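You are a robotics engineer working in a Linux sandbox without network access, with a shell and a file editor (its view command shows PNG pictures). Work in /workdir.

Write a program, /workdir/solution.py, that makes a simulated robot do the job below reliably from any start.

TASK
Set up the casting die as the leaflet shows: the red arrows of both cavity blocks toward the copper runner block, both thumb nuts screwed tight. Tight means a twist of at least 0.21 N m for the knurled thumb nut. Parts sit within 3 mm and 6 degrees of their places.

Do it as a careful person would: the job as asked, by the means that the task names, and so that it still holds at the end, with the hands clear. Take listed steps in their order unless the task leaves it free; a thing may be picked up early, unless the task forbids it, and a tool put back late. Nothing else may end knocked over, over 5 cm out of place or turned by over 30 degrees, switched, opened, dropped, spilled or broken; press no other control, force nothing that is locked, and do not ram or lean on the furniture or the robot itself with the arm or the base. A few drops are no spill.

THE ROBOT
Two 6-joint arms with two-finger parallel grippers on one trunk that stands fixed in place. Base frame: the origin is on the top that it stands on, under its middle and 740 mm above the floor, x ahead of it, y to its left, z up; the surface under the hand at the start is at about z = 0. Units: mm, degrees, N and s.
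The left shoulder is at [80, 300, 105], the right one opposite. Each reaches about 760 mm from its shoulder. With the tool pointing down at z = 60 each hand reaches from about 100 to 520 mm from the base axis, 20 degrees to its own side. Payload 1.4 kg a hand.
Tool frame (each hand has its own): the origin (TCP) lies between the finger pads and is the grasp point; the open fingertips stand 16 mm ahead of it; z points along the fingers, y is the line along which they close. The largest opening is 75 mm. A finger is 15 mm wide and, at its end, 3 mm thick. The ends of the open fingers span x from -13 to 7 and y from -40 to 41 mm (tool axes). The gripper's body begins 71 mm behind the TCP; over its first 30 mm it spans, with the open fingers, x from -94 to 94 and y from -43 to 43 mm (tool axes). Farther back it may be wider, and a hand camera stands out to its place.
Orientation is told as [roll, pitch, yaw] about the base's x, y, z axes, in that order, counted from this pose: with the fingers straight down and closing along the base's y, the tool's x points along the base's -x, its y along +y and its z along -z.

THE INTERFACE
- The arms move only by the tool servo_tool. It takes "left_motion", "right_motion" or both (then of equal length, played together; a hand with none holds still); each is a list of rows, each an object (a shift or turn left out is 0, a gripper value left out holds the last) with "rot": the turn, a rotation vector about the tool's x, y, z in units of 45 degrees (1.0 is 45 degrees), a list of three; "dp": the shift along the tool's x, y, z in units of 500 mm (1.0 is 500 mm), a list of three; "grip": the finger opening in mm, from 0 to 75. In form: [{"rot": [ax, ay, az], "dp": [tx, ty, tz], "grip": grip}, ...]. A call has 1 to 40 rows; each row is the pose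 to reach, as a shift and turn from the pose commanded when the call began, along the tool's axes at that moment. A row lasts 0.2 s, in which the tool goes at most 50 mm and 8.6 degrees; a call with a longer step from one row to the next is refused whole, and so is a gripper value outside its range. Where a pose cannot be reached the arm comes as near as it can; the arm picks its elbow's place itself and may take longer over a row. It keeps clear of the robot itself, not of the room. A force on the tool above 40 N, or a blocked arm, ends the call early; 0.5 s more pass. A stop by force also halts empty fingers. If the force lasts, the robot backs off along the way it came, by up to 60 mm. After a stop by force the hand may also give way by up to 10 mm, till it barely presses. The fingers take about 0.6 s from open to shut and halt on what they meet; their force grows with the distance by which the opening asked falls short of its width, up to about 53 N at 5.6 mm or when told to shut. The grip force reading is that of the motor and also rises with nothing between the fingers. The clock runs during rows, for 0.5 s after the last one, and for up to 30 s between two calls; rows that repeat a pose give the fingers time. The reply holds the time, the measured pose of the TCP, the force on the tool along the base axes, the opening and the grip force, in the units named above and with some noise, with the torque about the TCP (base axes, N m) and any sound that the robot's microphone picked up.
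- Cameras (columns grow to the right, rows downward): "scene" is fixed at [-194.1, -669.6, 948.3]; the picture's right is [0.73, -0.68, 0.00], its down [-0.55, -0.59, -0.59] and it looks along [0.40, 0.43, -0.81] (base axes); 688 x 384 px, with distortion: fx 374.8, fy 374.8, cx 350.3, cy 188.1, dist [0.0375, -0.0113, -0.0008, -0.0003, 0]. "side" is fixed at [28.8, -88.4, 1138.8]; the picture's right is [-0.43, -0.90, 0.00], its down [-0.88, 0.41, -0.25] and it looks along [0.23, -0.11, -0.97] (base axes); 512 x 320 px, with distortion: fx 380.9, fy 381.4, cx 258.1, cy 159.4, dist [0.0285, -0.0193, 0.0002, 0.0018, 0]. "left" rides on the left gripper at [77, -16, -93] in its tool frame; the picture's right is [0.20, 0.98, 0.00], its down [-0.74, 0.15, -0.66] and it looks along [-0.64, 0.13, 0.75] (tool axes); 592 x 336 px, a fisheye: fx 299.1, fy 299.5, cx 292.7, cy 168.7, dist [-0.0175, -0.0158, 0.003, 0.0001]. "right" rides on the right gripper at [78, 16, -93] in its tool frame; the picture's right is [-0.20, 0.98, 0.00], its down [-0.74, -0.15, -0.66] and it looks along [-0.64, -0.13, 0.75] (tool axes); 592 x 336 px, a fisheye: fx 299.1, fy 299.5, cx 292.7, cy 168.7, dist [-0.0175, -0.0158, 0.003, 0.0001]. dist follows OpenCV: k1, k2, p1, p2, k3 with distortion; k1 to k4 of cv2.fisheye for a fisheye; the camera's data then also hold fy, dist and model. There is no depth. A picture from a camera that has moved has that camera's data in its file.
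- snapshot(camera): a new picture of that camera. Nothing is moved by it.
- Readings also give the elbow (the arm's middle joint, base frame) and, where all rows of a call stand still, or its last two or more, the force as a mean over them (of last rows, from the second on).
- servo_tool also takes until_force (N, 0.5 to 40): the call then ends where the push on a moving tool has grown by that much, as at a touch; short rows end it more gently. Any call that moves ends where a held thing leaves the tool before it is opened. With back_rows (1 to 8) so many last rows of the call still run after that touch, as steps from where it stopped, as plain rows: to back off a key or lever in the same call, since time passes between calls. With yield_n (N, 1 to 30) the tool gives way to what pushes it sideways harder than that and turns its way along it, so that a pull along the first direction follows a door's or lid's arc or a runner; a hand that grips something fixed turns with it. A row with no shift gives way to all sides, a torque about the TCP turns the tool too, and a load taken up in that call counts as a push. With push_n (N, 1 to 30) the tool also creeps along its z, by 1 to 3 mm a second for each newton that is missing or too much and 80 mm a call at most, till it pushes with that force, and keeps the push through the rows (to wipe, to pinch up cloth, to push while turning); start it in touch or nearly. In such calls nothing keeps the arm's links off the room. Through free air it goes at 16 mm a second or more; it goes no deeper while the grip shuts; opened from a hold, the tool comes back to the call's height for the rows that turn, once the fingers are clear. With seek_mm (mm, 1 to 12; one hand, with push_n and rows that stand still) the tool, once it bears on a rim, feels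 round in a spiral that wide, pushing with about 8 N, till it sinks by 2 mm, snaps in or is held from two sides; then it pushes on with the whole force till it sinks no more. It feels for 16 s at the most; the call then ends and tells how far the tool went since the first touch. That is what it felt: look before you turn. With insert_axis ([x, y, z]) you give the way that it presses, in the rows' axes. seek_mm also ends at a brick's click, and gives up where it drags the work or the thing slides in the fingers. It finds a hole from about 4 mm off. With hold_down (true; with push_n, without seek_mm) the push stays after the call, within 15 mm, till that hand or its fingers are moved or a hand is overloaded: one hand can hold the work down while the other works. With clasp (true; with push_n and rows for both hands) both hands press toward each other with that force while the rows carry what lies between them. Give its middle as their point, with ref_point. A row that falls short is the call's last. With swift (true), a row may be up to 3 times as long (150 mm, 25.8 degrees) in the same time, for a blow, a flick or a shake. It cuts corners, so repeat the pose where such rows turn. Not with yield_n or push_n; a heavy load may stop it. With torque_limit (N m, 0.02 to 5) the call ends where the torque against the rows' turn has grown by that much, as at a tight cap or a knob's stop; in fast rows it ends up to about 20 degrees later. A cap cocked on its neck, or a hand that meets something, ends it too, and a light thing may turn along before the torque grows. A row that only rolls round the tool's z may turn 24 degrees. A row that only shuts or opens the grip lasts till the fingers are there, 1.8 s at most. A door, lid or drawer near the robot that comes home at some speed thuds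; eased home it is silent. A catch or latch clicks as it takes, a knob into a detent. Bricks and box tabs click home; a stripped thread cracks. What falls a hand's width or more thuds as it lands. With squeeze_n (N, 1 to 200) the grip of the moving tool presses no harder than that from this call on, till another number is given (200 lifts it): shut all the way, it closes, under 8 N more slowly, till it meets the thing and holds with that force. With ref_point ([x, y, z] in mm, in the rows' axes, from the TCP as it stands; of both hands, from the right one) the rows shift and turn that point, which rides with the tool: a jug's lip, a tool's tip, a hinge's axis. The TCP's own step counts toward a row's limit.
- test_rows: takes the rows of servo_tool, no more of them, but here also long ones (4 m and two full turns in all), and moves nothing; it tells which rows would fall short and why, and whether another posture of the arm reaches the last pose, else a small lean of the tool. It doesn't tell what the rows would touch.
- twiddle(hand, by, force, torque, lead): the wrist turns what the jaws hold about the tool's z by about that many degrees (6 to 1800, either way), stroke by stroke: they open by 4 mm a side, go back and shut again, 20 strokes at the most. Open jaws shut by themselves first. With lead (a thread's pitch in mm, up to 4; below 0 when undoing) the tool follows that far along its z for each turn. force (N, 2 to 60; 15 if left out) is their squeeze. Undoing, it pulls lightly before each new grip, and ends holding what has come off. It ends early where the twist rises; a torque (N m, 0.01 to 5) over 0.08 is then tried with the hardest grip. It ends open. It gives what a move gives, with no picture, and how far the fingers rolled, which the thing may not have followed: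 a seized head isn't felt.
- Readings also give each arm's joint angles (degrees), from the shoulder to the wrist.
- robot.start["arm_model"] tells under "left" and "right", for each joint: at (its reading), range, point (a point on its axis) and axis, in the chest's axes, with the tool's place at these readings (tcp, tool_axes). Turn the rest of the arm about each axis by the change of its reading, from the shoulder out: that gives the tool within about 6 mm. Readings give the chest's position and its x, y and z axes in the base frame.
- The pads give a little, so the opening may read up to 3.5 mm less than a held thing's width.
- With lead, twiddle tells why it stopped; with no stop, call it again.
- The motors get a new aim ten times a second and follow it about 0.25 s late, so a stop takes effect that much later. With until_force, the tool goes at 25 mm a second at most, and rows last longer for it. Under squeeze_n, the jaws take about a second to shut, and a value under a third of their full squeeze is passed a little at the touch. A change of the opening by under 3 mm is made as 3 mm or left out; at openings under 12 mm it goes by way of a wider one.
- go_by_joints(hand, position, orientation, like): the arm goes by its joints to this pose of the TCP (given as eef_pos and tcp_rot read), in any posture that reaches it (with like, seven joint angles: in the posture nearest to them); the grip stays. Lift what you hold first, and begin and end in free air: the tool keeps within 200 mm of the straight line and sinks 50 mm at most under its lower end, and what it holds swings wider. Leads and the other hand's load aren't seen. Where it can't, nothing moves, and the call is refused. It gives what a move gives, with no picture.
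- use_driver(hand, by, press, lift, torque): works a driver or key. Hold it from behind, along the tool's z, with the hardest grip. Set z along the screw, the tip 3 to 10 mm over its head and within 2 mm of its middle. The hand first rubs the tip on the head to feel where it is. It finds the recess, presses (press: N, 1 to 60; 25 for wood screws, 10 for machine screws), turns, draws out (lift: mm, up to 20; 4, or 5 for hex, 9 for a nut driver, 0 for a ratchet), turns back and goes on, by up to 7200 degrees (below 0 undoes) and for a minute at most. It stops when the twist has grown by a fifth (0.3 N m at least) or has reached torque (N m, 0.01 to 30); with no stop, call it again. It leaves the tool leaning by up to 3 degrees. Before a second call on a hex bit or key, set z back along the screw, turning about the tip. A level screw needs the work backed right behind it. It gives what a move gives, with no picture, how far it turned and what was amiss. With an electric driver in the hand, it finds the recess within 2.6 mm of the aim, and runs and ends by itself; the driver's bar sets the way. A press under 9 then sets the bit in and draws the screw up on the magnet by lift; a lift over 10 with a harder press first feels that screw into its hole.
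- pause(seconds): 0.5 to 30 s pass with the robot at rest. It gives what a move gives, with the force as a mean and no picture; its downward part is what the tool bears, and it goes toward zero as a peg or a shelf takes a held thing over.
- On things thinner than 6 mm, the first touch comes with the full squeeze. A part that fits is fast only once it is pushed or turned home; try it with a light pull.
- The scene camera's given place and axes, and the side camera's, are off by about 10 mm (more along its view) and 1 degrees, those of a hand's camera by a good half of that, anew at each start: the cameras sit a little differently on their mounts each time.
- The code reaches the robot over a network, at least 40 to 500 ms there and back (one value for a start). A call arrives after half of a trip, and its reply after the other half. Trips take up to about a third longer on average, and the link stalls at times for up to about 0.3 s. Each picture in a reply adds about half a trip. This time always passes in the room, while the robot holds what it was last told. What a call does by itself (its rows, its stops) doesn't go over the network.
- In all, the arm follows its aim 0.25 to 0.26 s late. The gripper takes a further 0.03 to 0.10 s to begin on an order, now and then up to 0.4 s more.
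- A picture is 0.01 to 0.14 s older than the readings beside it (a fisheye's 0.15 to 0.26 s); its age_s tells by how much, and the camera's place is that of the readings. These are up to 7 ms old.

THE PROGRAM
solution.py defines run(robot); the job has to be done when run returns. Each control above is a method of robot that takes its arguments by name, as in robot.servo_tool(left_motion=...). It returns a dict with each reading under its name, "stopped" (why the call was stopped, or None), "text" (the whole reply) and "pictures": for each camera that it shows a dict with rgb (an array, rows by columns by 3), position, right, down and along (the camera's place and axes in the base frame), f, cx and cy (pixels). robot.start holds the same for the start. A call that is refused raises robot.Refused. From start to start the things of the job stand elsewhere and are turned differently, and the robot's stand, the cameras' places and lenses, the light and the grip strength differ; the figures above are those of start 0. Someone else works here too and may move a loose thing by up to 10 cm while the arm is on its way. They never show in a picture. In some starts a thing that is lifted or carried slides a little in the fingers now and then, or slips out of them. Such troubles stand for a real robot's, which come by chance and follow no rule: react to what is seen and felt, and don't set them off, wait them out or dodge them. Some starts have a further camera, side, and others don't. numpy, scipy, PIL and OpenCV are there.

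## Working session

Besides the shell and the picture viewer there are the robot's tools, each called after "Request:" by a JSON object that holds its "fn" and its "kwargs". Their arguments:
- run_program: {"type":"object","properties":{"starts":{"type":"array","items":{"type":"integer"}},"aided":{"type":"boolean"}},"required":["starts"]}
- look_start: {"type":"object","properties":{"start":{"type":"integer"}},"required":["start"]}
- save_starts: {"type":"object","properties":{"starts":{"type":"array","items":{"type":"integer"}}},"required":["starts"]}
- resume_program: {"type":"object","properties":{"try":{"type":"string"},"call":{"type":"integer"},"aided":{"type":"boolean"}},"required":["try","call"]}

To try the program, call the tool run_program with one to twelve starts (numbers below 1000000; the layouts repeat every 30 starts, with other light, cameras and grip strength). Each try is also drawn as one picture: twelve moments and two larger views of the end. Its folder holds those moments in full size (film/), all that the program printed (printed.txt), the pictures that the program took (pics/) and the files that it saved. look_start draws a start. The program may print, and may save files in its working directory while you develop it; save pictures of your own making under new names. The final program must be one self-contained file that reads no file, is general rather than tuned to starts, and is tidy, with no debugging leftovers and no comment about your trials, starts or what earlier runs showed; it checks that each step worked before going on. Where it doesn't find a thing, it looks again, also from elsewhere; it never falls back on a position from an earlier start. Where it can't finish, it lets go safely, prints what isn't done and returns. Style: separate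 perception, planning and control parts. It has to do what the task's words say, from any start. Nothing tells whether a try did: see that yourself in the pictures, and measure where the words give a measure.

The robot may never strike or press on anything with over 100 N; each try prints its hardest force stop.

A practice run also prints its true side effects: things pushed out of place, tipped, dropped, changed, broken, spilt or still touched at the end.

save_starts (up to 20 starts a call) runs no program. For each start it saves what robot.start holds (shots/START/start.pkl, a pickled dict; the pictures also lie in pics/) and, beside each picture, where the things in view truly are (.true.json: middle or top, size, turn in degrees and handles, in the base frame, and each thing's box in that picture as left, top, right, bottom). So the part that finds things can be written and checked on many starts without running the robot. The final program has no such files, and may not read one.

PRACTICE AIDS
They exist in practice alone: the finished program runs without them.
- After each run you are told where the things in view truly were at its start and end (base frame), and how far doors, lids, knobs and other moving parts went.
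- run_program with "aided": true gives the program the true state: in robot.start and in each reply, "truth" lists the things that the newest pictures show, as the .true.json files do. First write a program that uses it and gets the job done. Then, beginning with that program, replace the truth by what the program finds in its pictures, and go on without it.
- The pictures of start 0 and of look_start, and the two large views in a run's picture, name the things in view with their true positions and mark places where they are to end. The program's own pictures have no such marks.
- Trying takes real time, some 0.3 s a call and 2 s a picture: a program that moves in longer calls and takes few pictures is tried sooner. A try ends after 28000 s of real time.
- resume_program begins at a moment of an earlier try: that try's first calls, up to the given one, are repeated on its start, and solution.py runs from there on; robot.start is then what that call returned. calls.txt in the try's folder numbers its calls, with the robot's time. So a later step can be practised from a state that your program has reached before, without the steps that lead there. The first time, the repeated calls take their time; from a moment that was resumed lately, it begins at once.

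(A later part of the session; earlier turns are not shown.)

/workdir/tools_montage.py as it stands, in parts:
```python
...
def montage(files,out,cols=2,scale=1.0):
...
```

Request:
{"fn": "run_program", "kwargs": {"starts": [1000,1001,1002,1003,1004,1005,1006,1007,1008,1009,1010,1011]}}

```text
start 1000: the program ran to its end; ended at 4529 s after 4170 calls; force stops 0; side effects: none; picture: runs/050_start1000/film.png
truly, at the start (base frame, mm): copper runner block middle [296.0, 239.0, 19.0], turned 153.0 degrees; cavity block middle [145.0, 23.0, 10.0], turned 178.0 degrees; slot core middle [1.0, 225.0, 10.0], turned -59.0 degrees; cover block middle [349.0, 131.0, 6.0], turned 3.0 degrees; thick washer middle [215.0, 11.0, 6.0], turned -87.0 degrees; cavity block middle [369.0, -429.0, 10.0], turned 135.0 degrees; slot core middle [384.0, -300.0, 10.0], turned 82.0 degrees; cover block middle [8.0, -112.0, 6.0], turned 19.0 degrees; thick washer middle [28.0, -499.0, 6.0], turned 48.0 degrees; guide pillar middle [157.0, -630.0, 35.0], turned -76.0 degrees; guide pillar middle [206.0, -619.0, 35.0], turned -76.0 degrees; clamp plate middle [326.0, -88.0, 6.0], turned -90.0 degrees; sprue bush middle [258.0, -649.0, 12.0], turned 149.0 degrees; pouring cone middle [250.0, -441.0, 18.0], turned 82.0 degrees; knurled thumb nut middle [-63.0, -52.0, 7.0], turned 5.0 degrees; knurled thumb nut middle [310.0, -522.0, 7.0], turned -173.0 degrees
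truly, at the end (base frame, mm): copper runner block middle [185.0, -160.0, 29.0], turned -90.0 degrees; cavity block middle [185.0, -209.0, 26.0], turned 90.0 degrees; slot core middle [185.0, -110.0, 38.0], turned -90.0 degrees; cover block middle [185.0, -110.0, 42.0], turned -90.0 degrees; thick washer middle [186.0, -257.0, 66.0], turned -132.0 degrees; cavity block middle [185.0, -110.0, 26.0], turned -90.0 degrees; slot core middle [184.0, -209.0, 38.0], turned -90.0 degrees; cover block middle [185.0, -209.0, 42.0], turned -90.0 degrees; thick washer middle [185.0, -63.0, 66.0], turned -148.0 degrees; guide pillar middle [185.0, -280.0, 37.0], turned -76.0 degrees; guide pillar middle [185.0, -40.0, 37.0], turned 31.0 degrees; clamp plate middle [184.0, -159.0, 54.0], turned -90.0 degrees; sprue bush middle [184.0, -160.0, 60.0], turned -79.0 degrees; pouring cone middle [185.0, -160.0, 82.0], turned 156.0 degrees; knurled thumb nut middle [185.0, -257.0, 79.0], turned -146.0 degrees; knurled thumb nut middle [185.0, -63.0, 79.0], turned -86.0 degrees
Trouble: the left arm fell short of a pose
Trouble: the left arm fell short of a pose
Trouble: the right arm fell short of a pose
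The die is set up; the nuts took 0.44 and 0.33 N m.

start 1001: the program ran to its end; ended at 2605 s after 2103 calls; force stops 0; side effects: none; picture: runs/050_start1001/film.png
truly, at the start (base frame, mm): copper runner block middle [394.0, 216.0, 19.0], turned -165.0 degrees; cavity block middle [513.0, 321.0, 10.0], turned 63.0 degrees; slot core middle [213.0, 81.0, 10.0], turned 76.0 degrees; cover block middle [298.0, 317.0, 6.0], turned -167.0 degrees; thick washer middle [199.0, 268.0, 6.0], turned -87.0 degrees; cavity block middle [142.0, -114.0, 10.0], turned 67.0 degrees; slot core middle [410.0, -153.0, 10.0], turned 27.0 degrees; cover block middle [134.0, 30.0, 6.0], turned -8.0 degrees; thick washer middle [467.0, -192.0, 6.0], turned 60.0 degrees; guide pillar middle [257.0, -279.0, 35.0], turned -104.0 degrees; guide pillar middle [306.0, -291.0, 35.0], turned -104.0 degrees; clamp plate middle [415.0, 38.0, 6.0], turned -79.0 degrees; sprue bush middle [444.0, -438.0, 12.0], turned -47.0 degrees; pouring cone middle [176.0, -270.0, 18.0], turned 146.0 degrees; knurled thumb nut middle [386.0, 336.0, 7.0], turned 93.0 degrees; knurled thumb nut middle [295.0, -451.0, 7.0], turned -10.0 degrees
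truly, at the end (base frame, mm): copper runner block middle [285.0, 40.0, 29.0], turned -90.0 degrees; cavity block middle [285.0, 90.0, 26.0], turned -90.0 degrees; slot core middle [285.0, 89.0, 38.0], turned 90.0 degrees; cover block middle [284.0, -9.0, 42.0], turned 90.0 degrees; thick washer middle [285.0, 137.0, 66.0], turned 136.0 degrees; cavity block middle [285.0, -9.0, 26.0], turned 90.0 degrees; slot core middle [284.0, -9.0, 38.0], turned 90.0 degrees; cover block middle [285.0, 89.0, 42.0], turned -90.0 degrees; thick washer middle [285.0, -57.0, 66.0], turned 59.0 degrees; guide pillar middle [285.0, -80.0, 37.0], turned -149.0 degrees; guide pillar middle [285.0, 160.0, 37.0], turned -103.0 degrees; clamp plate middle [284.0, 41.0, 54.0], turned -90.0 degrees; sprue bush middle [284.0, 41.0, 60.0], turned 101.0 degrees; pouring cone middle [284.0, 41.0, 82.0], turned -6.0 degrees; knurled thumb nut middle [285.0, 137.0, 79.0], turned -27.0 degrees; knurled thumb nut middle [285.0, -57.0, 79.0], turned 56.0 degrees
The die is set up; the nuts took 0.38 and 0.34 N m.

start 1002: the program ran to its end; ended at 3616 s after 2761 calls; force stops 0; side effects: none; picture: runs/050_start1002/film.png
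truly, at the start (base frame, mm): copper runner block middle [311.0, 314.0, 19.0], turned -144.0 degrees; cavity block middle [139.0, 401.0, 10.0], turned 31.0 degrees; slot core middle [464.0, -54.0, 10.0], turned 69.0 degrees; cover block middle [168.0, 69.0, 6.0], turned 119.0 degrees; thick washer middle [157.0, 210.0, 6.0], turned -168.0 degrees; cavity block middle [149.0, -56.0, 10.0], turned 62.0 degrees; slot core middle [571.0, -243.0, 10.0], turned 55.0 degrees; cover block middle [464.0, -382.0, 6.0], turned 167.0 degrees; thick washer middle [28.0, -140.0, 6.0], turned -86.0 degrees; guide pillar middle [203.0, -388.0, 35.0], turned -109.0 degrees; guide pillar middle [250.0, -404.0, 35.0], turned -109.0 degrees; clamp plate middle [397.0, -7.0, 6.0], turned -88.0 degrees; sprue bush middle [500.0, -274.0, 12.0], turned 174.0 degrees; pouring cone middle [247.0, -224.0, 18.0], turned -44.0 degrees; knurled thumb nut middle [379.0, 356.0, 7.0], turned -150.0 degrees; knurled thumb nut middle [372.0, -278.0, 7.0], turned -6.0 degrees
truly, at the end (base frame, mm): copper runner block middle [285.0, 40.0, 29.0], turned -90.0 degrees; cavity block middle [285.0, 90.0, 26.0], turned -90.0 degrees; slot core middle [285.0, -9.0, 38.0], turned 90.0 degrees; thick washer middle [286.0, -57.0, 66.0], turned -47.0 degrees; cavity block middle [285.0, -9.0, 26.0], turned 90.0 degrees; cover block middle [285.0, -9.0, 42.0], turned -90.0 degrees; thick washer middle [286.0, 137.0, 66.0], turned -121.0 degrees; guide pillar middle [285.0, -80.0, 37.0], turned -166.0 degrees; clamp plate middle [284.0, 41.0, 54.0], turned -90.0 degrees; sprue bush middle [284.0, 40.0, 60.0], turned 82.0 degrees; pouring cone middle [284.0, 40.0, 82.0], turned -120.0 degrees; knurled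 thumb nut middle [285.0, 137.0, 79.0], turned 118.0 degrees; knurled thumb nut middle [285.0, -57.0, 79.0], turned 75.0 degrees; wooden pin stand middle [283.0, -415.0, 11.0], turned -109.0 degrees; trial shot middle [567.0, -390.0, 25.0], turned -98.0 degrees; die bolster middle [285.0, 40.0, 45.0], turned -90.0 degrees
Trouble: the fingers closed to 0.0 mm on the slot core
Trouble: the thick washer isn't seen in the hand
Trouble: the right arm fell short of a pose
The die is set up; the nuts took 0.37 and 0.44 N m.

start 1003: the program ran to its end; ended at 2772 s after 2290 calls; force stops 0; side effects: none; picture: runs/050_start1003/film.png
truly, at the start (base frame, mm): copper runner block middle [282.0, 578.0, 19.0], turned 174.0 degrees; cavity block middle [118.0, 493.0, 10.0], turned -67.0 degrees; slot core middle [179.0, 183.0, 10.0], turned -86.0 degrees; cover block middle [418.0, 385.0, 6.0], turned -140.0 degrees; thick washer middle [181.0, 384.0, 6.0], turned 5.0 degrees; cavity block middle [162.0, -74.0, 10.0], turned 72.0 degrees; slot core middle [141.0, 85.0, 10.0], turned -89.0 degrees; cover block middle [252.0, -82.0, 6.0], turned 96.0 degrees; thick washer middle [382.0, 3.0, 6.0], turned -82.0 degrees; guide pillar middle [310.0, -246.0, 35.0], turned -70.0 degrees; guide pillar middle [357.0, -230.0, 35.0], turned -70.0 degrees; clamp plate middle [449.0, 158.0, 6.0], turned -96.0 degrees; sprue bush middle [284.0, -353.0, 12.0], turned -76.0 degrees; pouring cone middle [360.0, -343.0, 18.0], turned 127.0 degrees; knurled thumb nut middle [285.0, 327.0, 7.0], turned 172.0 degrees; knurled thumb nut middle [193.0, 55.0, 7.0], turned -146.0 degrees
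truly, at the end (base frame, mm): copper runner block middle [285.0, 140.0, 29.0], turned 90.0 degrees; cavity block middle [285.0, 190.0, 26.0], turned -90.0 degrees; slot core middle [284.0, 190.0, 38.0], turned -90.0 degrees; cover block middle [284.0, 190.0, 42.0], turned 90.0 degrees; thick washer middle [285.0, 238.0, 66.0], turned 49.0 degrees; cavity block middle [285.0, 90.0, 26.0], turned 90.0 degrees; slot core middle [285.0, 90.0, 38.0], turned -90.0 degrees; cover block middle [285.0, 90.0, 42.0], turned 90.0 degrees; thick washer middle [285.0, 43.0, 66.0], turned 121.0 degrees; guide pillar middle [285.0, 20.0, 37.0], turned -135.0 degrees; guide pillar middle [285.0, 260.0, 37.0], turned 44.0 degrees; clamp plate middle [284.0, 139.0, 54.0], turned -90.0 degrees; sprue bush middle [284.0, 139.0, 60.0], turned -60.0 degrees; pouring cone middle [284.0, 138.0, 82.0], turned -98.0 degrees; knurled thumb nut middle [285.0, 43.0, 79.0], turned 161.0 degrees; knurled thumb nut middle [285.0, 237.0, 79.0], turned -146.0 degrees
Trouble: the cover block isn't where it was
The die is set up; the nuts took 0.51 and 0.40 N m.

start 1004: the program ran to its end; ended at 1667 s after 1491 calls; force stops 0; side effects: sd plate is still touched; picture: runs/050_start1004/film.png
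truly, at the start (base frame, mm): copper runner block middle [188.0, -126.0, 19.0], turned 148.0 degrees; cavity block middle [90.0, 90.0, 10.0], turned 117.0 degrees; slot core middle [467.0, -283.0, 10.0], turned 67.0 degrees; cover block middle [210.0, 22.0, 6.0], turned 107.0 degrees; thick washer middle [212.0, -53.0, 6.0], turned -11.0 degrees; cavity block middle [272.0, -478.0, 10.0], turned 36.0 degrees; slot core middle [430.0, -454.0, 10.0], turned -145.0 degrees; cover block middle [450.0, -747.0, 6.0], turned 165.0 degrees; thick washer middle [204.0, -474.0, 6.0], turned 179.0 degrees; guide pillar middle [245.0, -665.0, 35.0], turned -90.0 degrees; guide pillar middle [295.0, -665.0, 35.0], turned -90.0 degrees; clamp plate middle [393.0, -239.0, 6.0], turned -97.0 degrees; sprue bush middle [120.0, -566.0, 14.0], turned 11.0 degrees; pouring cone middle [268.0, -595.0, 18.0], turned -159.0 degrees; knurled thumb nut middle [343.0, 42.0, 7.0], turned 147.0 degrees; knurled thumb nut middle [111.0, -533.0, 7.0], turned 69.0 degrees
truly, at the end (base frame, mm): copper runner block middle [285.0, -260.0, 29.0], turned 90.0 degrees; cavity block middle [285.0, -311.0, 29.0], turned 90.0 degrees; slot core middle [285.0, -310.0, 41.0], turned 90.0 degrees; cover block middle [285.0, -210.0, 42.0], turned 90.0 degrees; thick washer middle [212.0, -53.0, 6.0], turned -11.0 degrees; cavity block middle [285.0, -210.0, 26.0], turned -90.0 degrees; slot core middle [285.0, -210.0, 38.0], turned -90.0 degrees; cover block middle [433.0, -685.0, 19.0], turned 159.0 degrees; thick washer middle [204.0, -474.0, 6.0], turned 179.0 degrees; guide pillar middle [285.0, -140.0, 37.0], turned 101.0 degrees; guide pillar middle [285.0, -380.0, 37.0], turned 127.0 degrees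; clamp plate middle [285.0, -258.0, 115.0], turned -90.0 degrees; sprue bush middle [120.0, -566.0, 14.0], turned 11.0 degrees; pouring cone middle [268.0, -595.0, 18.0], turned -159.0 degrees; knurled thumb nut middle [343.0, 42.0, 7.0], turned 147.0 degrees; knurled thumb nut middle [111.0, -533.0, 7.0], turned 69.0 degrees
Trouble: the copper runner block isn't where it was
Trouble: the cover block slipped out of the hand
Trouble: the cover block isn't where it was
Trouble: the cover block isn't in its seat
Trouble: the clamp plate doesn't go in
Trouble: there is no place to set the clamp plate down
Trouble: there is no place to set the clamp plate down
Trouble: there is no place to set the clamp plate down
Trouble: there is no place to set the clamp plate down
Trouble: there is no place to set the clamp plate down
Trouble: there is no place to set the clamp plate down
Stopped: there is no place to set the clamp plate down
Stopped: there is no place to set the clamp plate down
Not done: clamp plate not in place, sprue bush not in place, pouring cone not in place, thick washer not in place, thick washer not in place, thumb nut not in place, thumb nut not in place, thumb nut not tight, thumb nut not tight

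start 1005: the program ran to its end; ended at 3132 s after 2611 calls; force stops 0; side effects: none; picture: runs/050_start1005/film.png
truly, at the start (base frame, mm): copper runner block middle [205.0, 105.0, 19.0], turned -137.0 degrees; cavity block middle [350.0, 99.0, 10.0], turned 20.0 degrees; slot core middle [322.0, 163.0, 10.0], turned 165.0 degrees; cover block middle [70.0, -97.0, 6.0], turned 109.0 degrees; thick washer middle [427.0, 230.0, 6.0], turned 154.0 degrees; cavity block middle [116.0, -466.0, 10.0], turned -174.0 degrees; slot core middle [438.0, -562.0, 10.0], turned -125.0 degrees; cover block middle [341.0, -450.0, 6.0], turned 62.0 degrees; thick washer middle [294.0, -667.0, 6.0], turned 30.0 degrees; guide pillar middle [181.0, -550.0, 35.0], turned -88.0 degrees; guide pillar middle [230.0, -548.0, 35.0], turned -88.0 degrees; clamp plate middle [398.0, -250.0, 6.0], turned 79.0 degrees; sprue bush middle [423.0, -400.0, 12.0], turned -73.0 degrees; pouring cone middle [198.0, -439.0, 18.0], turned -168.0 degrees; knurled thumb nut middle [444.0, 84.0, 7.0], turned 132.0 degrees; knurled thumb nut middle [368.0, -648.0, 7.0], turned 59.0 degrees
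truly, at the end (base frame, mm): copper runner block middle [285.0, -160.0, 29.0], turned 90.0 degrees; cavity block middle [285.0, -110.0, 26.0], turned -90.0 degrees; slot core middle [284.0, -110.0, 38.0], turned 90.0 degrees; cover block middle [284.0, -110.0, 42.0], turned 90.0 degrees; thick washer middle [285.0, -63.0, 66.0], turned -160.0 degrees; cavity block middle [285.0, -209.0, 26.0], turned 90.0 degrees; slot core middle [284.0, -209.0, 38.0], turned -90.0 degrees; cover block middle [285.0, -209.0, 42.0], turned 91.0 degrees; thick washer middle [285.0, -257.0, 66.0], turned 60.0 degrees; guide pillar middle [285.0, -280.0, 37.0], turned -75.0 degrees; clamp plate middle [284.0, -160.0, 54.0], turned 90.0 degrees; sprue bush middle [285.0, -160.0, 60.0], turned -27.0 degrees; pouring cone middle [284.0, -160.0, 82.0], turned -91.0 degrees; knurled thumb nut middle [285.0, -63.0, 79.0], turned 85.0 degrees; knurled thumb nut middle [285.0, -257.0, 79.0], turned 17.0 degrees; wooden pin stand middle [266.0, -547.0, 11.0], turned -87.0 degrees
The die is set up; the nuts took 0.52 and 0.43 N m.

start 1006: the program ran to its end; ended at 2962 s after 3023 calls; force stops 0; side effects: none; picture: runs/050_start1006/film.png
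truly, at the start (base frame, mm): copper runner block middle [124.0, -26.0, 19.0], turned 45.0 degrees; cavity block middle [320.0, 48.0, 10.0], turned 1.0 degrees; slot core middle [390.0, 18.0, 10.0], turned -91.0 degrees; cover block middle [230.0, -31.0, 6.0], turned 5.0 degrees; thick washer middle [447.0, 140.0, 6.0], turned 77.0 degrees; cavity block middle [369.0, -523.0, 10.0], turned -41.0 degrees; slot core middle [417.0, -610.0, 10.0], turned 100.0 degrees; cover block middle [140.0, -405.0, 6.0], turned -136.0 degrees; thick washer middle [111.0, -610.0, 6.0], turned -70.0 degrees; guide pillar middle [241.0, -678.0, 35.0], turned -100.0 degrees; guide pillar middle [290.0, -687.0, 35.0], turned -100.0 degrees; clamp plate middle [431.0, -237.0, 6.0], turned -106.0 degrees; sprue bush middle [161.0, -531.0, 12.0], turned 119.0 degrees; pouring cone middle [255.0, -572.0, 18.0], turned -104.0 degrees; knurled thumb nut middle [119.0, -160.0, 7.0], turned -49.0 degrees; knurled thumb nut middle [277.0, -441.0, 7.0], turned -156.0 degrees
truly, at the end (base frame, mm): copper runner block middle [285.0, -260.0, 29.0], turned -90.0 degrees; cavity block middle [285.0, -309.0, 26.0], turned 90.0 degrees; slot core middle [285.0, -210.0, 38.0], turned -90.0 degrees; cover block middle [285.0, -210.0, 42.0], turned 90.0 degrees; thick washer middle [285.0, -163.0, 66.0], turned -60.0 degrees; cavity block middle [285.0, -210.0, 26.0], turned -90.0 degrees; slot core middle [284.0, -310.0, 38.0], turned 90.0 degrees; cover block middle [285.0, -310.0, 42.0], turned 90.0 degrees; thick washer middle [285.0, -357.0, 66.0], turned -60.0 degrees; guide pillar middle [285.0, -140.0, 37.0], turned -76.0 degrees; guide pillar middle [285.0, -380.0, 37.0], turned -14.0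 degrees; clamp plate middle [285.0, -259.0, 54.0], turned -90.0 degrees; sprue bush middle [284.0, -259.0, 60.0], turned -167.0 degrees; pouring cone middle [285.0, -259.0, 82.0], turned -29.0 degrees; knurled thumb nut middle [285.0, -357.0, 79.0], turned -148.0 degrees; knurled thumb nut middle [285.0, -163.0, 79.0], turned -74.0 degrees
Trouble: the copper runner block isn't where it was
Trouble: the cover block slipped out of the hand
Trouble: the clamp plate slipped out of the hand
Trouble: the thick washer isn't seen in the hand
The die is set up; the nuts took 0.35 and 0.51 N m.

start 1007: the program ran to its end; ended at 2583 s after 2340 calls; force stops 0; side effects: none; picture: runs/050_start1007/film.png
truly, at the start (base frame, mm): copper runner block middle [335.0, 37.0, 19.0], turned -146.0 degrees; cavity block middle [141.0, 31.0, 10.0], turned 167.0 degrees; slot core middle [464.0, 161.0, 10.0], turned -144.0 degrees; cover block middle [309.0, 297.0, 6.0], turned -124.0 degrees; thick washer middle [375.0, 100.0, 6.0], turned 8.0 degrees; cavity block middle [86.0, -137.0, 10.0], turned 14.0 degrees; slot core middle [299.0, -679.0, 10.0], turned -155.0 degrees; cover block middle [511.0, -422.0, 6.0], turned 43.0 degrees; thick washer middle [176.0, -251.0, 6.0], turned -21.0 degrees; guide pillar middle [200.0, -556.0, 35.0], turned -75.0 degrees; guide pillar middle [248.0, -543.0, 35.0], turned -75.0 degrees; clamp plate middle [422.0, -166.0, 6.0], turned -74.0 degrees; sprue bush middle [296.0, -434.0, 12.0], turned -42.0 degrees; pouring cone middle [386.0, -424.0, 18.0], turned -118.0 degrees; knurled thumb nut middle [186.0, 121.0, 7.0], turned -12.0 degrees; knurled thumb nut middle [127.0, -639.0, 7.0], turned 98.0 degrees
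truly, at the end (base frame, mm): copper runner block middle [285.0, -160.0, 29.0], turned -90.0 degrees; cavity block middle [285.0, -110.0, 26.0], turned -90.0 degrees; slot core middle [285.0, -110.0, 38.0], turned 90.0 degrees; cover block middle [284.0, -110.0, 42.0], turned 90.0 degrees; thick washer middle [285.0, -63.0, 66.0], turned 59.0 degrees; cavity block middle [285.0, -210.0, 26.0], turned 90.0 degrees; slot core middle [284.0, -210.0, 38.0], turned 90.0 degrees; cover block middle [284.0, -210.0, 42.0], turned 91.0 degrees; thick washer middle [285.0, -258.0, 66.0], turned 158.0 degrees; guide pillar middle [285.0, -280.0, 37.0], turned -75.0 degrees; guide pillar middle [285.0, -40.0, 37.0], turned 45.0 degrees; clamp plate middle [284.0, -159.0, 54.0], turned -90.0 degrees; sprue bush middle [284.0, -160.0, 60.0], turned 3.0 degrees; pouring cone middle [284.0, -160.0, 82.0], turned -29.0 degrees; knurled thumb nut middle [285.0, -257.0, 79.0], turned 44.0 degrees; knurled thumb nut middle [285.0, -63.0, 79.0], turned -163.0 degrees
The die is set up; the nuts took 0.60 and 0.39 N m.

start 1008: the program ran to its end; ended at 3951 s after 4043 calls; force stops 0; side effects: none; picture: runs/050_start1008/film.png
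truly, at the start (base frame, mm): copper runner block middle [297.0, 79.0, 19.0], turned -29.0 degrees; cavity block middle [179.0, 167.0, 10.0], turned 140.0 degrees; slot core middle [376.0, 168.0, 10.0], turned 167.0 degrees; cover block middle [398.0, 87.0, 6.0], turned -168.0 degrees; thick washer middle [79.0, -179.0, 6.0], turned -69.0 degrees; cavity block middle [385.0, -477.0, 10.0], turned 164.0 degrees; slot core middle [40.0, -546.0, 10.0], turned 167.0 degrees; cover block middle [400.0, -759.0, 6.0], turned 51.0 degrees; thick washer middle [484.0, -657.0, 6.0], turned 146.0 degrees; guide pillar middle [209.0, -662.0, 35.0], turned -91.0 degrees; guide pillar middle [259.0, -663.0, 35.0], turned -91.0 degrees; clamp plate middle [398.0, -192.0, 6.0], turned -82.0 degrees; sprue bush middle [417.0, -292.0, 24.0], turned 7.0 degrees; pouring cone middle [271.0, -490.0, 18.0], turned -95.0 degrees; knurled thumb nut middle [449.0, 14.0, 7.0], turned -70.0 degrees; knurled thumb nut middle [382.0, -590.0, 7.0], turned 41.0 degrees
truly, at the end (base frame, mm): copper runner block middle [285.0, -260.0, 29.0], turned 90.0 degrees; cavity block middle [285.0, -309.0, 26.0], turned 90.0 degrees; slot core middle [285.0, -210.0, 38.0], turned 90.0 degrees; cover block middle [285.0, -210.0, 42.0], turned 90.0 degrees; thick washer middle [285.0, -357.0, 66.0], turned 148.0 degrees; cavity block middle [285.0, -211.0, 26.0], turned -90.0 degrees; slot core middle [285.0, -310.0, 38.0], turned -90.0 degrees; cover block middle [285.0, -310.0, 42.0], turned 90.0 degrees; thick washer middle [286.0, -163.0, 66.0], turned 137.0 degrees; guide pillar middle [285.0, -380.0, 37.0], turned 0.0 degrees; guide pillar middle [285.0, -140.0, 37.0], turned 57.0 degrees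; clamp plate middle [285.0, -261.0, 54.0], turned 90.0 degrees; sprue bush middle [284.0, -261.0, 60.0], turned 112.0 degrees; pouring cone middle [284.0, -261.0, 82.0], turned -49.0 degrees; knurled thumb nut middle [285.0, -163.0, 79.0], turned -167.0 degrees; knurled thumb nut middle [285.0, -357.0, 79.0], turned -85.0 degrees
Trouble: the copper runner block isn't where it was
Trouble: the slot core slipped out of the hand
Trouble: the sprue bush doesn't go in
Trouble: the right arm would meet the robot itself
The die is set up; the nuts took 0.53 and 0.55 N m.

start 1009: the program ran to its end; ended at 2988 s after 2353 calls; force stops 0; side effects: none; picture: runs/050_start1009/film.png
truly, at the start (base frame, mm): copper runner block middle [262.0, 216.0, 19.0], turned -66.0 degrees; cavity block middle [367.0, 236.0, 10.0], turned -103.0 degrees; slot core middle [135.0, 32.0, 10.0], turned -128.0 degrees; cover block middle [326.0, 347.0, 6.0], turned 65.0 degrees; thick washer middle [286.0, 277.0, 6.0], turned 149.0 degrees; cavity block middle [176.0, -473.0, 10.0], turned 164.0 degrees; slot core middle [144.0, -33.0, 10.0], turned 15.0 degrees; cover block middle [61.0, -102.0, 6.0], turned -36.0 degrees; thick washer middle [378.0, 54.0, 6.0], turned -122.0 degrees; guide pillar middle [286.0, -430.0, 35.0], turned -72.0 degrees; guide pillar middle [334.0, -414.0, 35.0], turned -72.0 degrees; clamp plate middle [438.0, 26.0, 6.0], turned -91.0 degrees; sprue bush middle [360.0, -172.0, 12.0], turned -150.0 degrees; pouring cone middle [482.0, -282.0, 18.0], turned 63.0 degrees; knurled thumb nut middle [407.0, 402.0, 7.0], turned -86.0 degrees; knurled thumb nut middle [245.0, -134.0, 7.0], turned -56.0 degrees
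truly, at the end (base frame, mm): copper runner block middle [285.0, 40.0, 29.0], turned -90.0 degrees; cavity block middle [285.0, -10.0, 26.0], turned 90.0 degrees; slot core middle [285.0, -10.0, 38.0], turned -90.0 degrees; cover block middle [285.0, 89.0, 42.0], turned -90.0 degrees; thick washer middle [285.0, -57.0, 66.0], turned -167.0 degrees; cavity block middle [285.0, 89.0, 26.0], turned -90.0 degrees; slot core middle [285.0, 89.0, 38.0], turned 90.0 degrees; cover block middle [285.0, -10.0, 42.0], turned -90.0 degrees; thick washer middle [285.0, 136.0, 66.0], turned -120.0 degrees; guide pillar middle [285.0, 160.0, 37.0], turned -32.0 degrees; clamp plate middle [284.0, 40.0, 54.0], turned -90.0 degrees; sprue bush middle [284.0, 40.0, 60.0], turned -58.0 degrees; pouring cone middle [284.0, 40.0, 82.0], turned 109.0 degrees; knurled thumb nut middle [285.0, 137.0, 79.0], turned -176.0 degrees; knurled thumb nut middle [285.0, -57.0, 79.0], turned -80.0 degrees; wooden pin stand middle [367.0, -403.0, 11.0], turned -72.0 degrees
Trouble: the cavity block isn't where it was
The die is set up; the nuts took 0.52 and 0.53 N m.

start 1010: the program ran to its end; ended at 3316 s after 2546 calls; force stops 0; side effects: none; picture: runs/050_start1010/film.png
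truly, at the start (base frame, mm): copper runner block middle [260.0, 644.0, 19.0], turned -127.0 degrees; cavity block middle [375.0, 577.0, 10.0], turned 48.0 degrees; slot core middle [44.0, 488.0, 10.0], turned 171.0 degrees; cover block middle [205.0, 499.0, 6.0], turned 97.0 degrees; thick washer middle [329.0, 419.0, 6.0], turned 105.0 degrees; cavity block middle [265.0, 17.0, 10.0], turned -2.0 degrees; slot core middle [138.0, 82.0, 10.0], turned -46.0 degrees; cover block middle [477.0, -31.0, 6.0], turned -48.0 degrees; thick washer middle [343.0, -69.0, 6.0], turned -145.0 degrees; guide pillar middle [296.0, -185.0, 35.0], turned -93.0 degrees; guide pillar middle [346.0, -188.0, 35.0], turned -93.0 degrees; clamp plate middle [392.0, 292.0, 6.0], turned 88.0 degrees; sprue bush middle [423.0, 91.0, 12.0], turned -149.0 degrees; pouring cone middle [183.0, -7.0, 18.0], turned -146.0 degrees; knurled thumb nut middle [425.0, 670.0, 7.0], turned 31.0 degrees; knurled thumb nut middle [357.0, 21.0, 7.0], turned -118.0 degrees
truly, at the end (base frame, mm): copper runner block middle [285.0, 240.0, 29.0], turned 90.0 degrees; cavity block middle [285.0, 289.0, 26.0], turned -90.0 degrees; slot core middle [284.0, 289.0, 38.0], turned 90.0 degrees; cover block middle [284.0, 190.0, 42.0], turned -90.0 degrees; cavity block middle [285.0, 190.0, 26.0], turned 90.0 degrees; slot core middle [285.0, 190.0, 38.0], turned -90.0 degrees; cover block middle [285.0, 289.0, 42.0], turned -90.0 degrees; thick washer middle [285.0, 337.0, 66.0], turned -42.0 degrees; guide pillar middle [285.0, 120.0, 37.0], turned 45.0 degrees; guide pillar middle [285.0, 360.0, 37.0], turned -164.0 degrees; clamp plate middle [284.0, 240.0, 54.0], turned -90.0 degrees; sprue bush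 middle [284.0, 240.0, 60.0], turned -46.0 degrees; pouring cone middle [284.0, 240.0, 82.0], turned 125.0 degrees; knurled thumb nut middle [285.0, 337.0, 79.0], turned -170.0 degrees; knurled thumb nut middle [285.0, 143.0, 79.0], turned -88.0 degrees; die bolster middle [285.0, 240.0, 45.0], turned -90.0 degrees
Trouble: the slot core isn't seen in the hand
Trouble: the left arm fell short of a pose
Trouble: the pouring cone isn't where it was
The die is set up; the nuts took 0.64 and 0.33 N m.

start 1011: the program ran to its end; ended at 2883 s after 1733 calls; force stops 0; side effects: none; picture: runs/050_start1011/film.png
truly, at the start (base frame, mm): copper runner block middle [139.0, 113.0, 19.0], turned 27.0 degrees; cavity block middle [266.0, 282.0, 10.0], turned 72.0 degrees; slot core middle [496.0, 307.0, 10.0], turned 92.0 degrees; cover block middle [375.0, 311.0, 6.0], turned -7.0 degrees; thick washer middle [183.0, 426.0, 6.0], turned 121.0 degrees; cavity block middle [169.0, -67.0, 10.0], turned -78.0 degrees; slot core middle [507.0, -381.0, 10.0], turned 77.0 degrees; cover block middle [426.0, -493.0, 6.0], turned -144.0 degrees; thick washer middle [427.0, -250.0, 6.0], turned 114.0 degrees; guide pillar middle [239.0, -366.0, 35.0], turned -89.0 degrees; guide pillar middle [289.0, -365.0, 35.0], turned -89.0 degrees; clamp plate middle [422.0, 21.0, 6.0], turned 80.0 degrees; sprue bush middle [473.0, -461.0, 12.0], turned -160.0 degrees; pouring cone middle [170.0, -389.0, 18.0], turned -116.0 degrees; knurled thumb nut middle [155.0, 370.0, 7.0], turned 105.0 degrees; knurled thumb nut middle [390.0, -297.0, 7.0], turned 84.0 degrees
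truly, at the end (base frame, mm): copper runner block middle [285.0, 40.0, 29.0], turned 90.0 degrees; cavity block middle [285.0, -9.0, 26.0], turned 90.0 degrees; slot core middle [284.0, 89.0, 38.0], turned -90.0 degrees; cover block middle [284.0, 90.0, 42.0], turned -90.0 degrees; thick washer middle [285.0, 137.0, 66.0], turned 151.0 degrees; cavity block middle [285.0, 89.0, 26.0], turned -90.0 degrees; slot core middle [285.0, -9.0, 38.0], turned -90.0 degrees; cover block middle [285.0, -10.0, 42.0], turned -90.0 degrees; guide pillar middle [285.0, -80.0, 37.0], turned -149.0 degrees; clamp plate middle [284.0, 39.0, 54.0], turned -90.0 degrees; sprue bush middle [284.0, 39.0, 60.0], turned -81.0 degrees; pouring cone middle [283.0, 39.0, 82.0], turned 65.0 degrees; knurled thumb nut middle [285.0, 137.0, 79.0], turned 44.0 degrees; knurled thumb nut middle [285.0, -57.0, 79.0], turned 89.0 degrees; wooden pin stand middle [324.0, -364.0, 11.0], turned -89.0 degrees; trial shot middle [567.0, -390.0, 25.0], turned -98.0 degrees
The die is set up; the nuts took 0.54 and 0.43 N m.
```

```bash
cd /workdir; ls runs/050_start1004 runs/050_start1004/film; ls runs/050_start1004/pics | wc -l; ls runs/050_start1004/pics | tail -5; tail -3 runs/050_start1004/calls.txt
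```

```text
runs/050_start1004:
calls.txt
film
film.png
pics
printed.txt
solution.py

runs/050_start1004/film:
00_0s.png
01_46s.png
02_106s.png
03_175s.png
04_250s.png
05_405s.png
06_561s.png
07_869s.png
08_1019s.png
09_1197s.png
10_1478s.png
11_1667s.png
346
968_right.png
970_right.json
970_right.png
972_right.json
972_right.png
1489 1659.8 s snapshot
1490 1660.0 s test_rows
1491 1666.6 s servo_tool
```

View /workdir/runs/050_start1004/film.png

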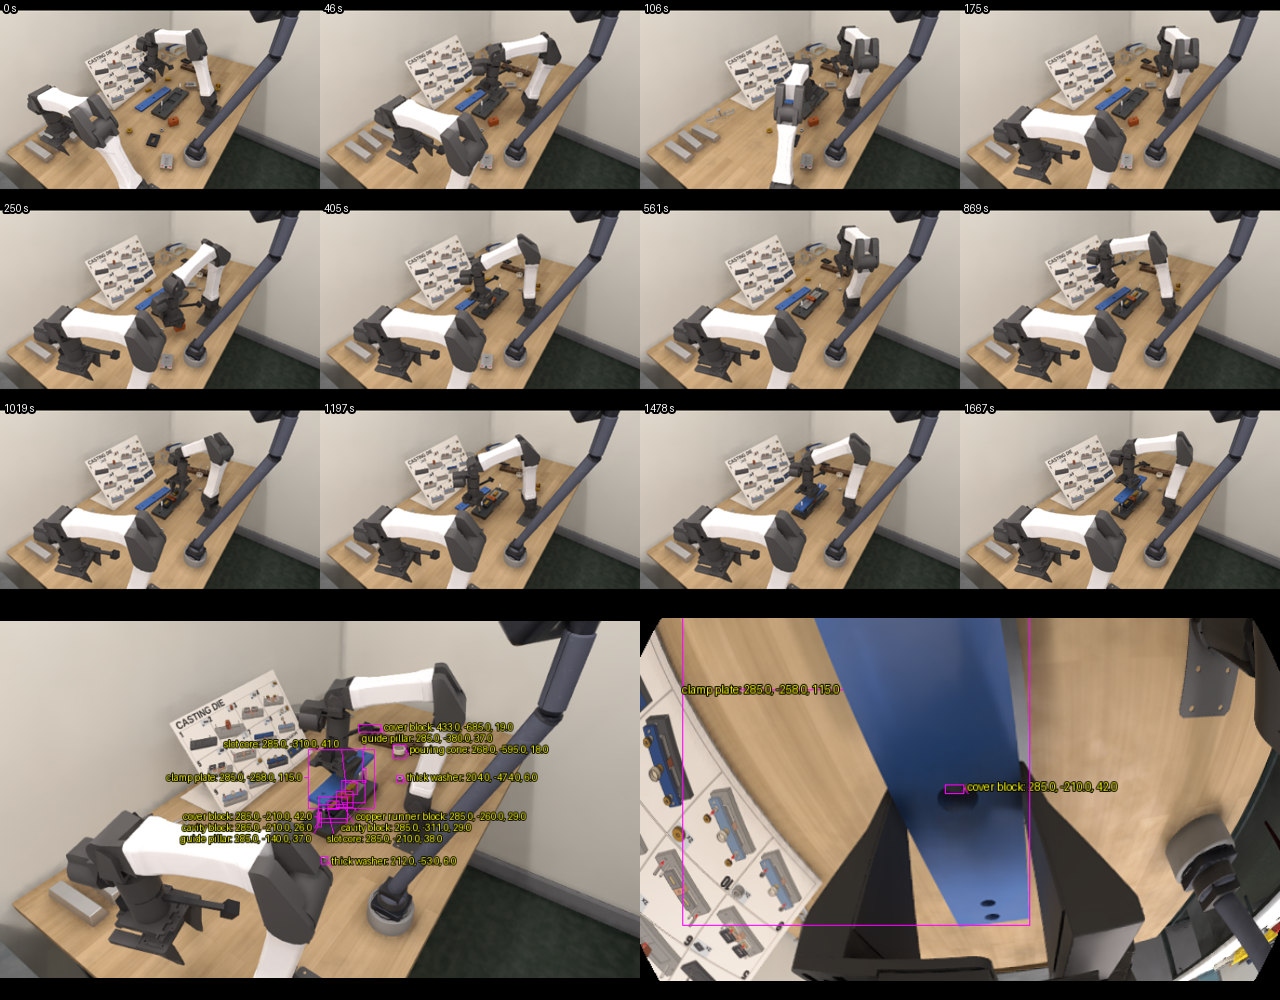

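```bash
cd /workdir; cat > t94.py <<'E'
import sys,glob,cv2,os
from tools_montage import montage
run,a,b=sys.argv[1],int(sys.argv[2]),int(sys.argv[3]);cols=int(sys.argv[4]) if len(sys.argv)>4 else 6;sc=float(sys.argv[5]) if len(sys.argv)>5 else .55
fs=sorted((int(os.path.basename(f).split('_')[0]),f) for f in glob.glob(f'runs/{run}/pics/*.png'))
ims=[]
for n,f in fs:
    if a<=n<=b:
        im=cv2.resize(cv2.imread(f),None,fx=sc,fy=sc,interpolation=cv2.INTER_AREA if sc<1 else cv2.INTER_CUBIC);cv2.putText(im,os.path.basename(f)[:-4],(3,15),0,.55,(0,255,0),2);ims.append(im[...,::-1])
print(len(ims));montage([i[...,::-1] for i in ims],'v/f.png',cols,1)
E
cat tools_montage.py; ls runs/050_start1004/pics/*.png | xargs -n1 basename | sed 's/.png//;s/_right/r/;s/_left/l/' | sort -n | tr '\n' ' '
```

```text
import cv2,numpy as np,sys
def montage(files,out,cols=2,scale=1.0):
    ims=[cv2.imread(f) if isinstance(f,str) else f for f in files]
    ims=[cv2.resize(i,None,fx=scale,fy=scale,interpolation=cv2.INTER_CUBIC) for i in ims if i is not None]
    h=max(i.shape[0] for i in ims);w=max(i.shape[1] for i in ims)
    rows=(len(ims)+cols-1)//cols
    M=np.zeros((rows*h,cols*w,3),np.uint8)
    for k,i in enumerate(ims):
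        M[k//cols*h:k//cols*h+i.shape[0],k%cols*w:k%cols*w+i.shape[1]]=i
    cv2.imwrite(out,M)
if __name__=='__main__':
    montage(sys.argv[4:],sys.argv[1],int(sys.argv[2]),float(sys.argv[3]))
000_scene 000_side 000l 000r 004l 007l 009l 013l 016l 020l 024l 027l 031r 033r 036r 039r 043r 046r 050r 053r 056r 059r 061r 064r 066r 076l 081l 087l 093r 096r 098r 163r 170r 175r 180r 200r 204r 207r 216r 224r 227r 241r 248r 457r 460r 463r 470r 477r 481r 492r 499r 551r 554r 558r 561r 569r 577r 580r 583r 595r 601r 712r 714r 716r 718r 723r 730r 739r 745r 771r 773r 775r 777r 784r 791r 802r 812r 818r 902r 904r 906r 915r 922r 928r 934r 945r 947r 949r 951r 953r 962r 964r 966r 968r 970r 972r 1033r 1035r 1041r 1045r 1089r 1093r 1096r 1103r 1110r 1113r 1116r 1121r 1127r 1132r 1137r 1140r 1145r 1150r 1156r 1162r 1166r 1168r 1170r 1172r 1174r 1176r 1222r 1225r 1228r 1235r 1242r 1245r 1250r 1256r 1288r 1290r 1292r 1294r 1299r 1305r 1312r 1317r 1326r 1332r 1336r 1345r 1351r 1356r 1358r 1360r 1364r 1371r 1380r 1386r 1417r 1419r 1421r 1423r 1428r 1433r 1436r 1447r 1451r 1453r 1463r 1468r 1479r 1483r 1485r 1494r 1500r 1511r 1515r 1524r 1535r 1540r 1549r 
```

```bash
cd /workdir; python3 t94.py 050_start1004 900 1256 6 0.6
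```

```text
52
```

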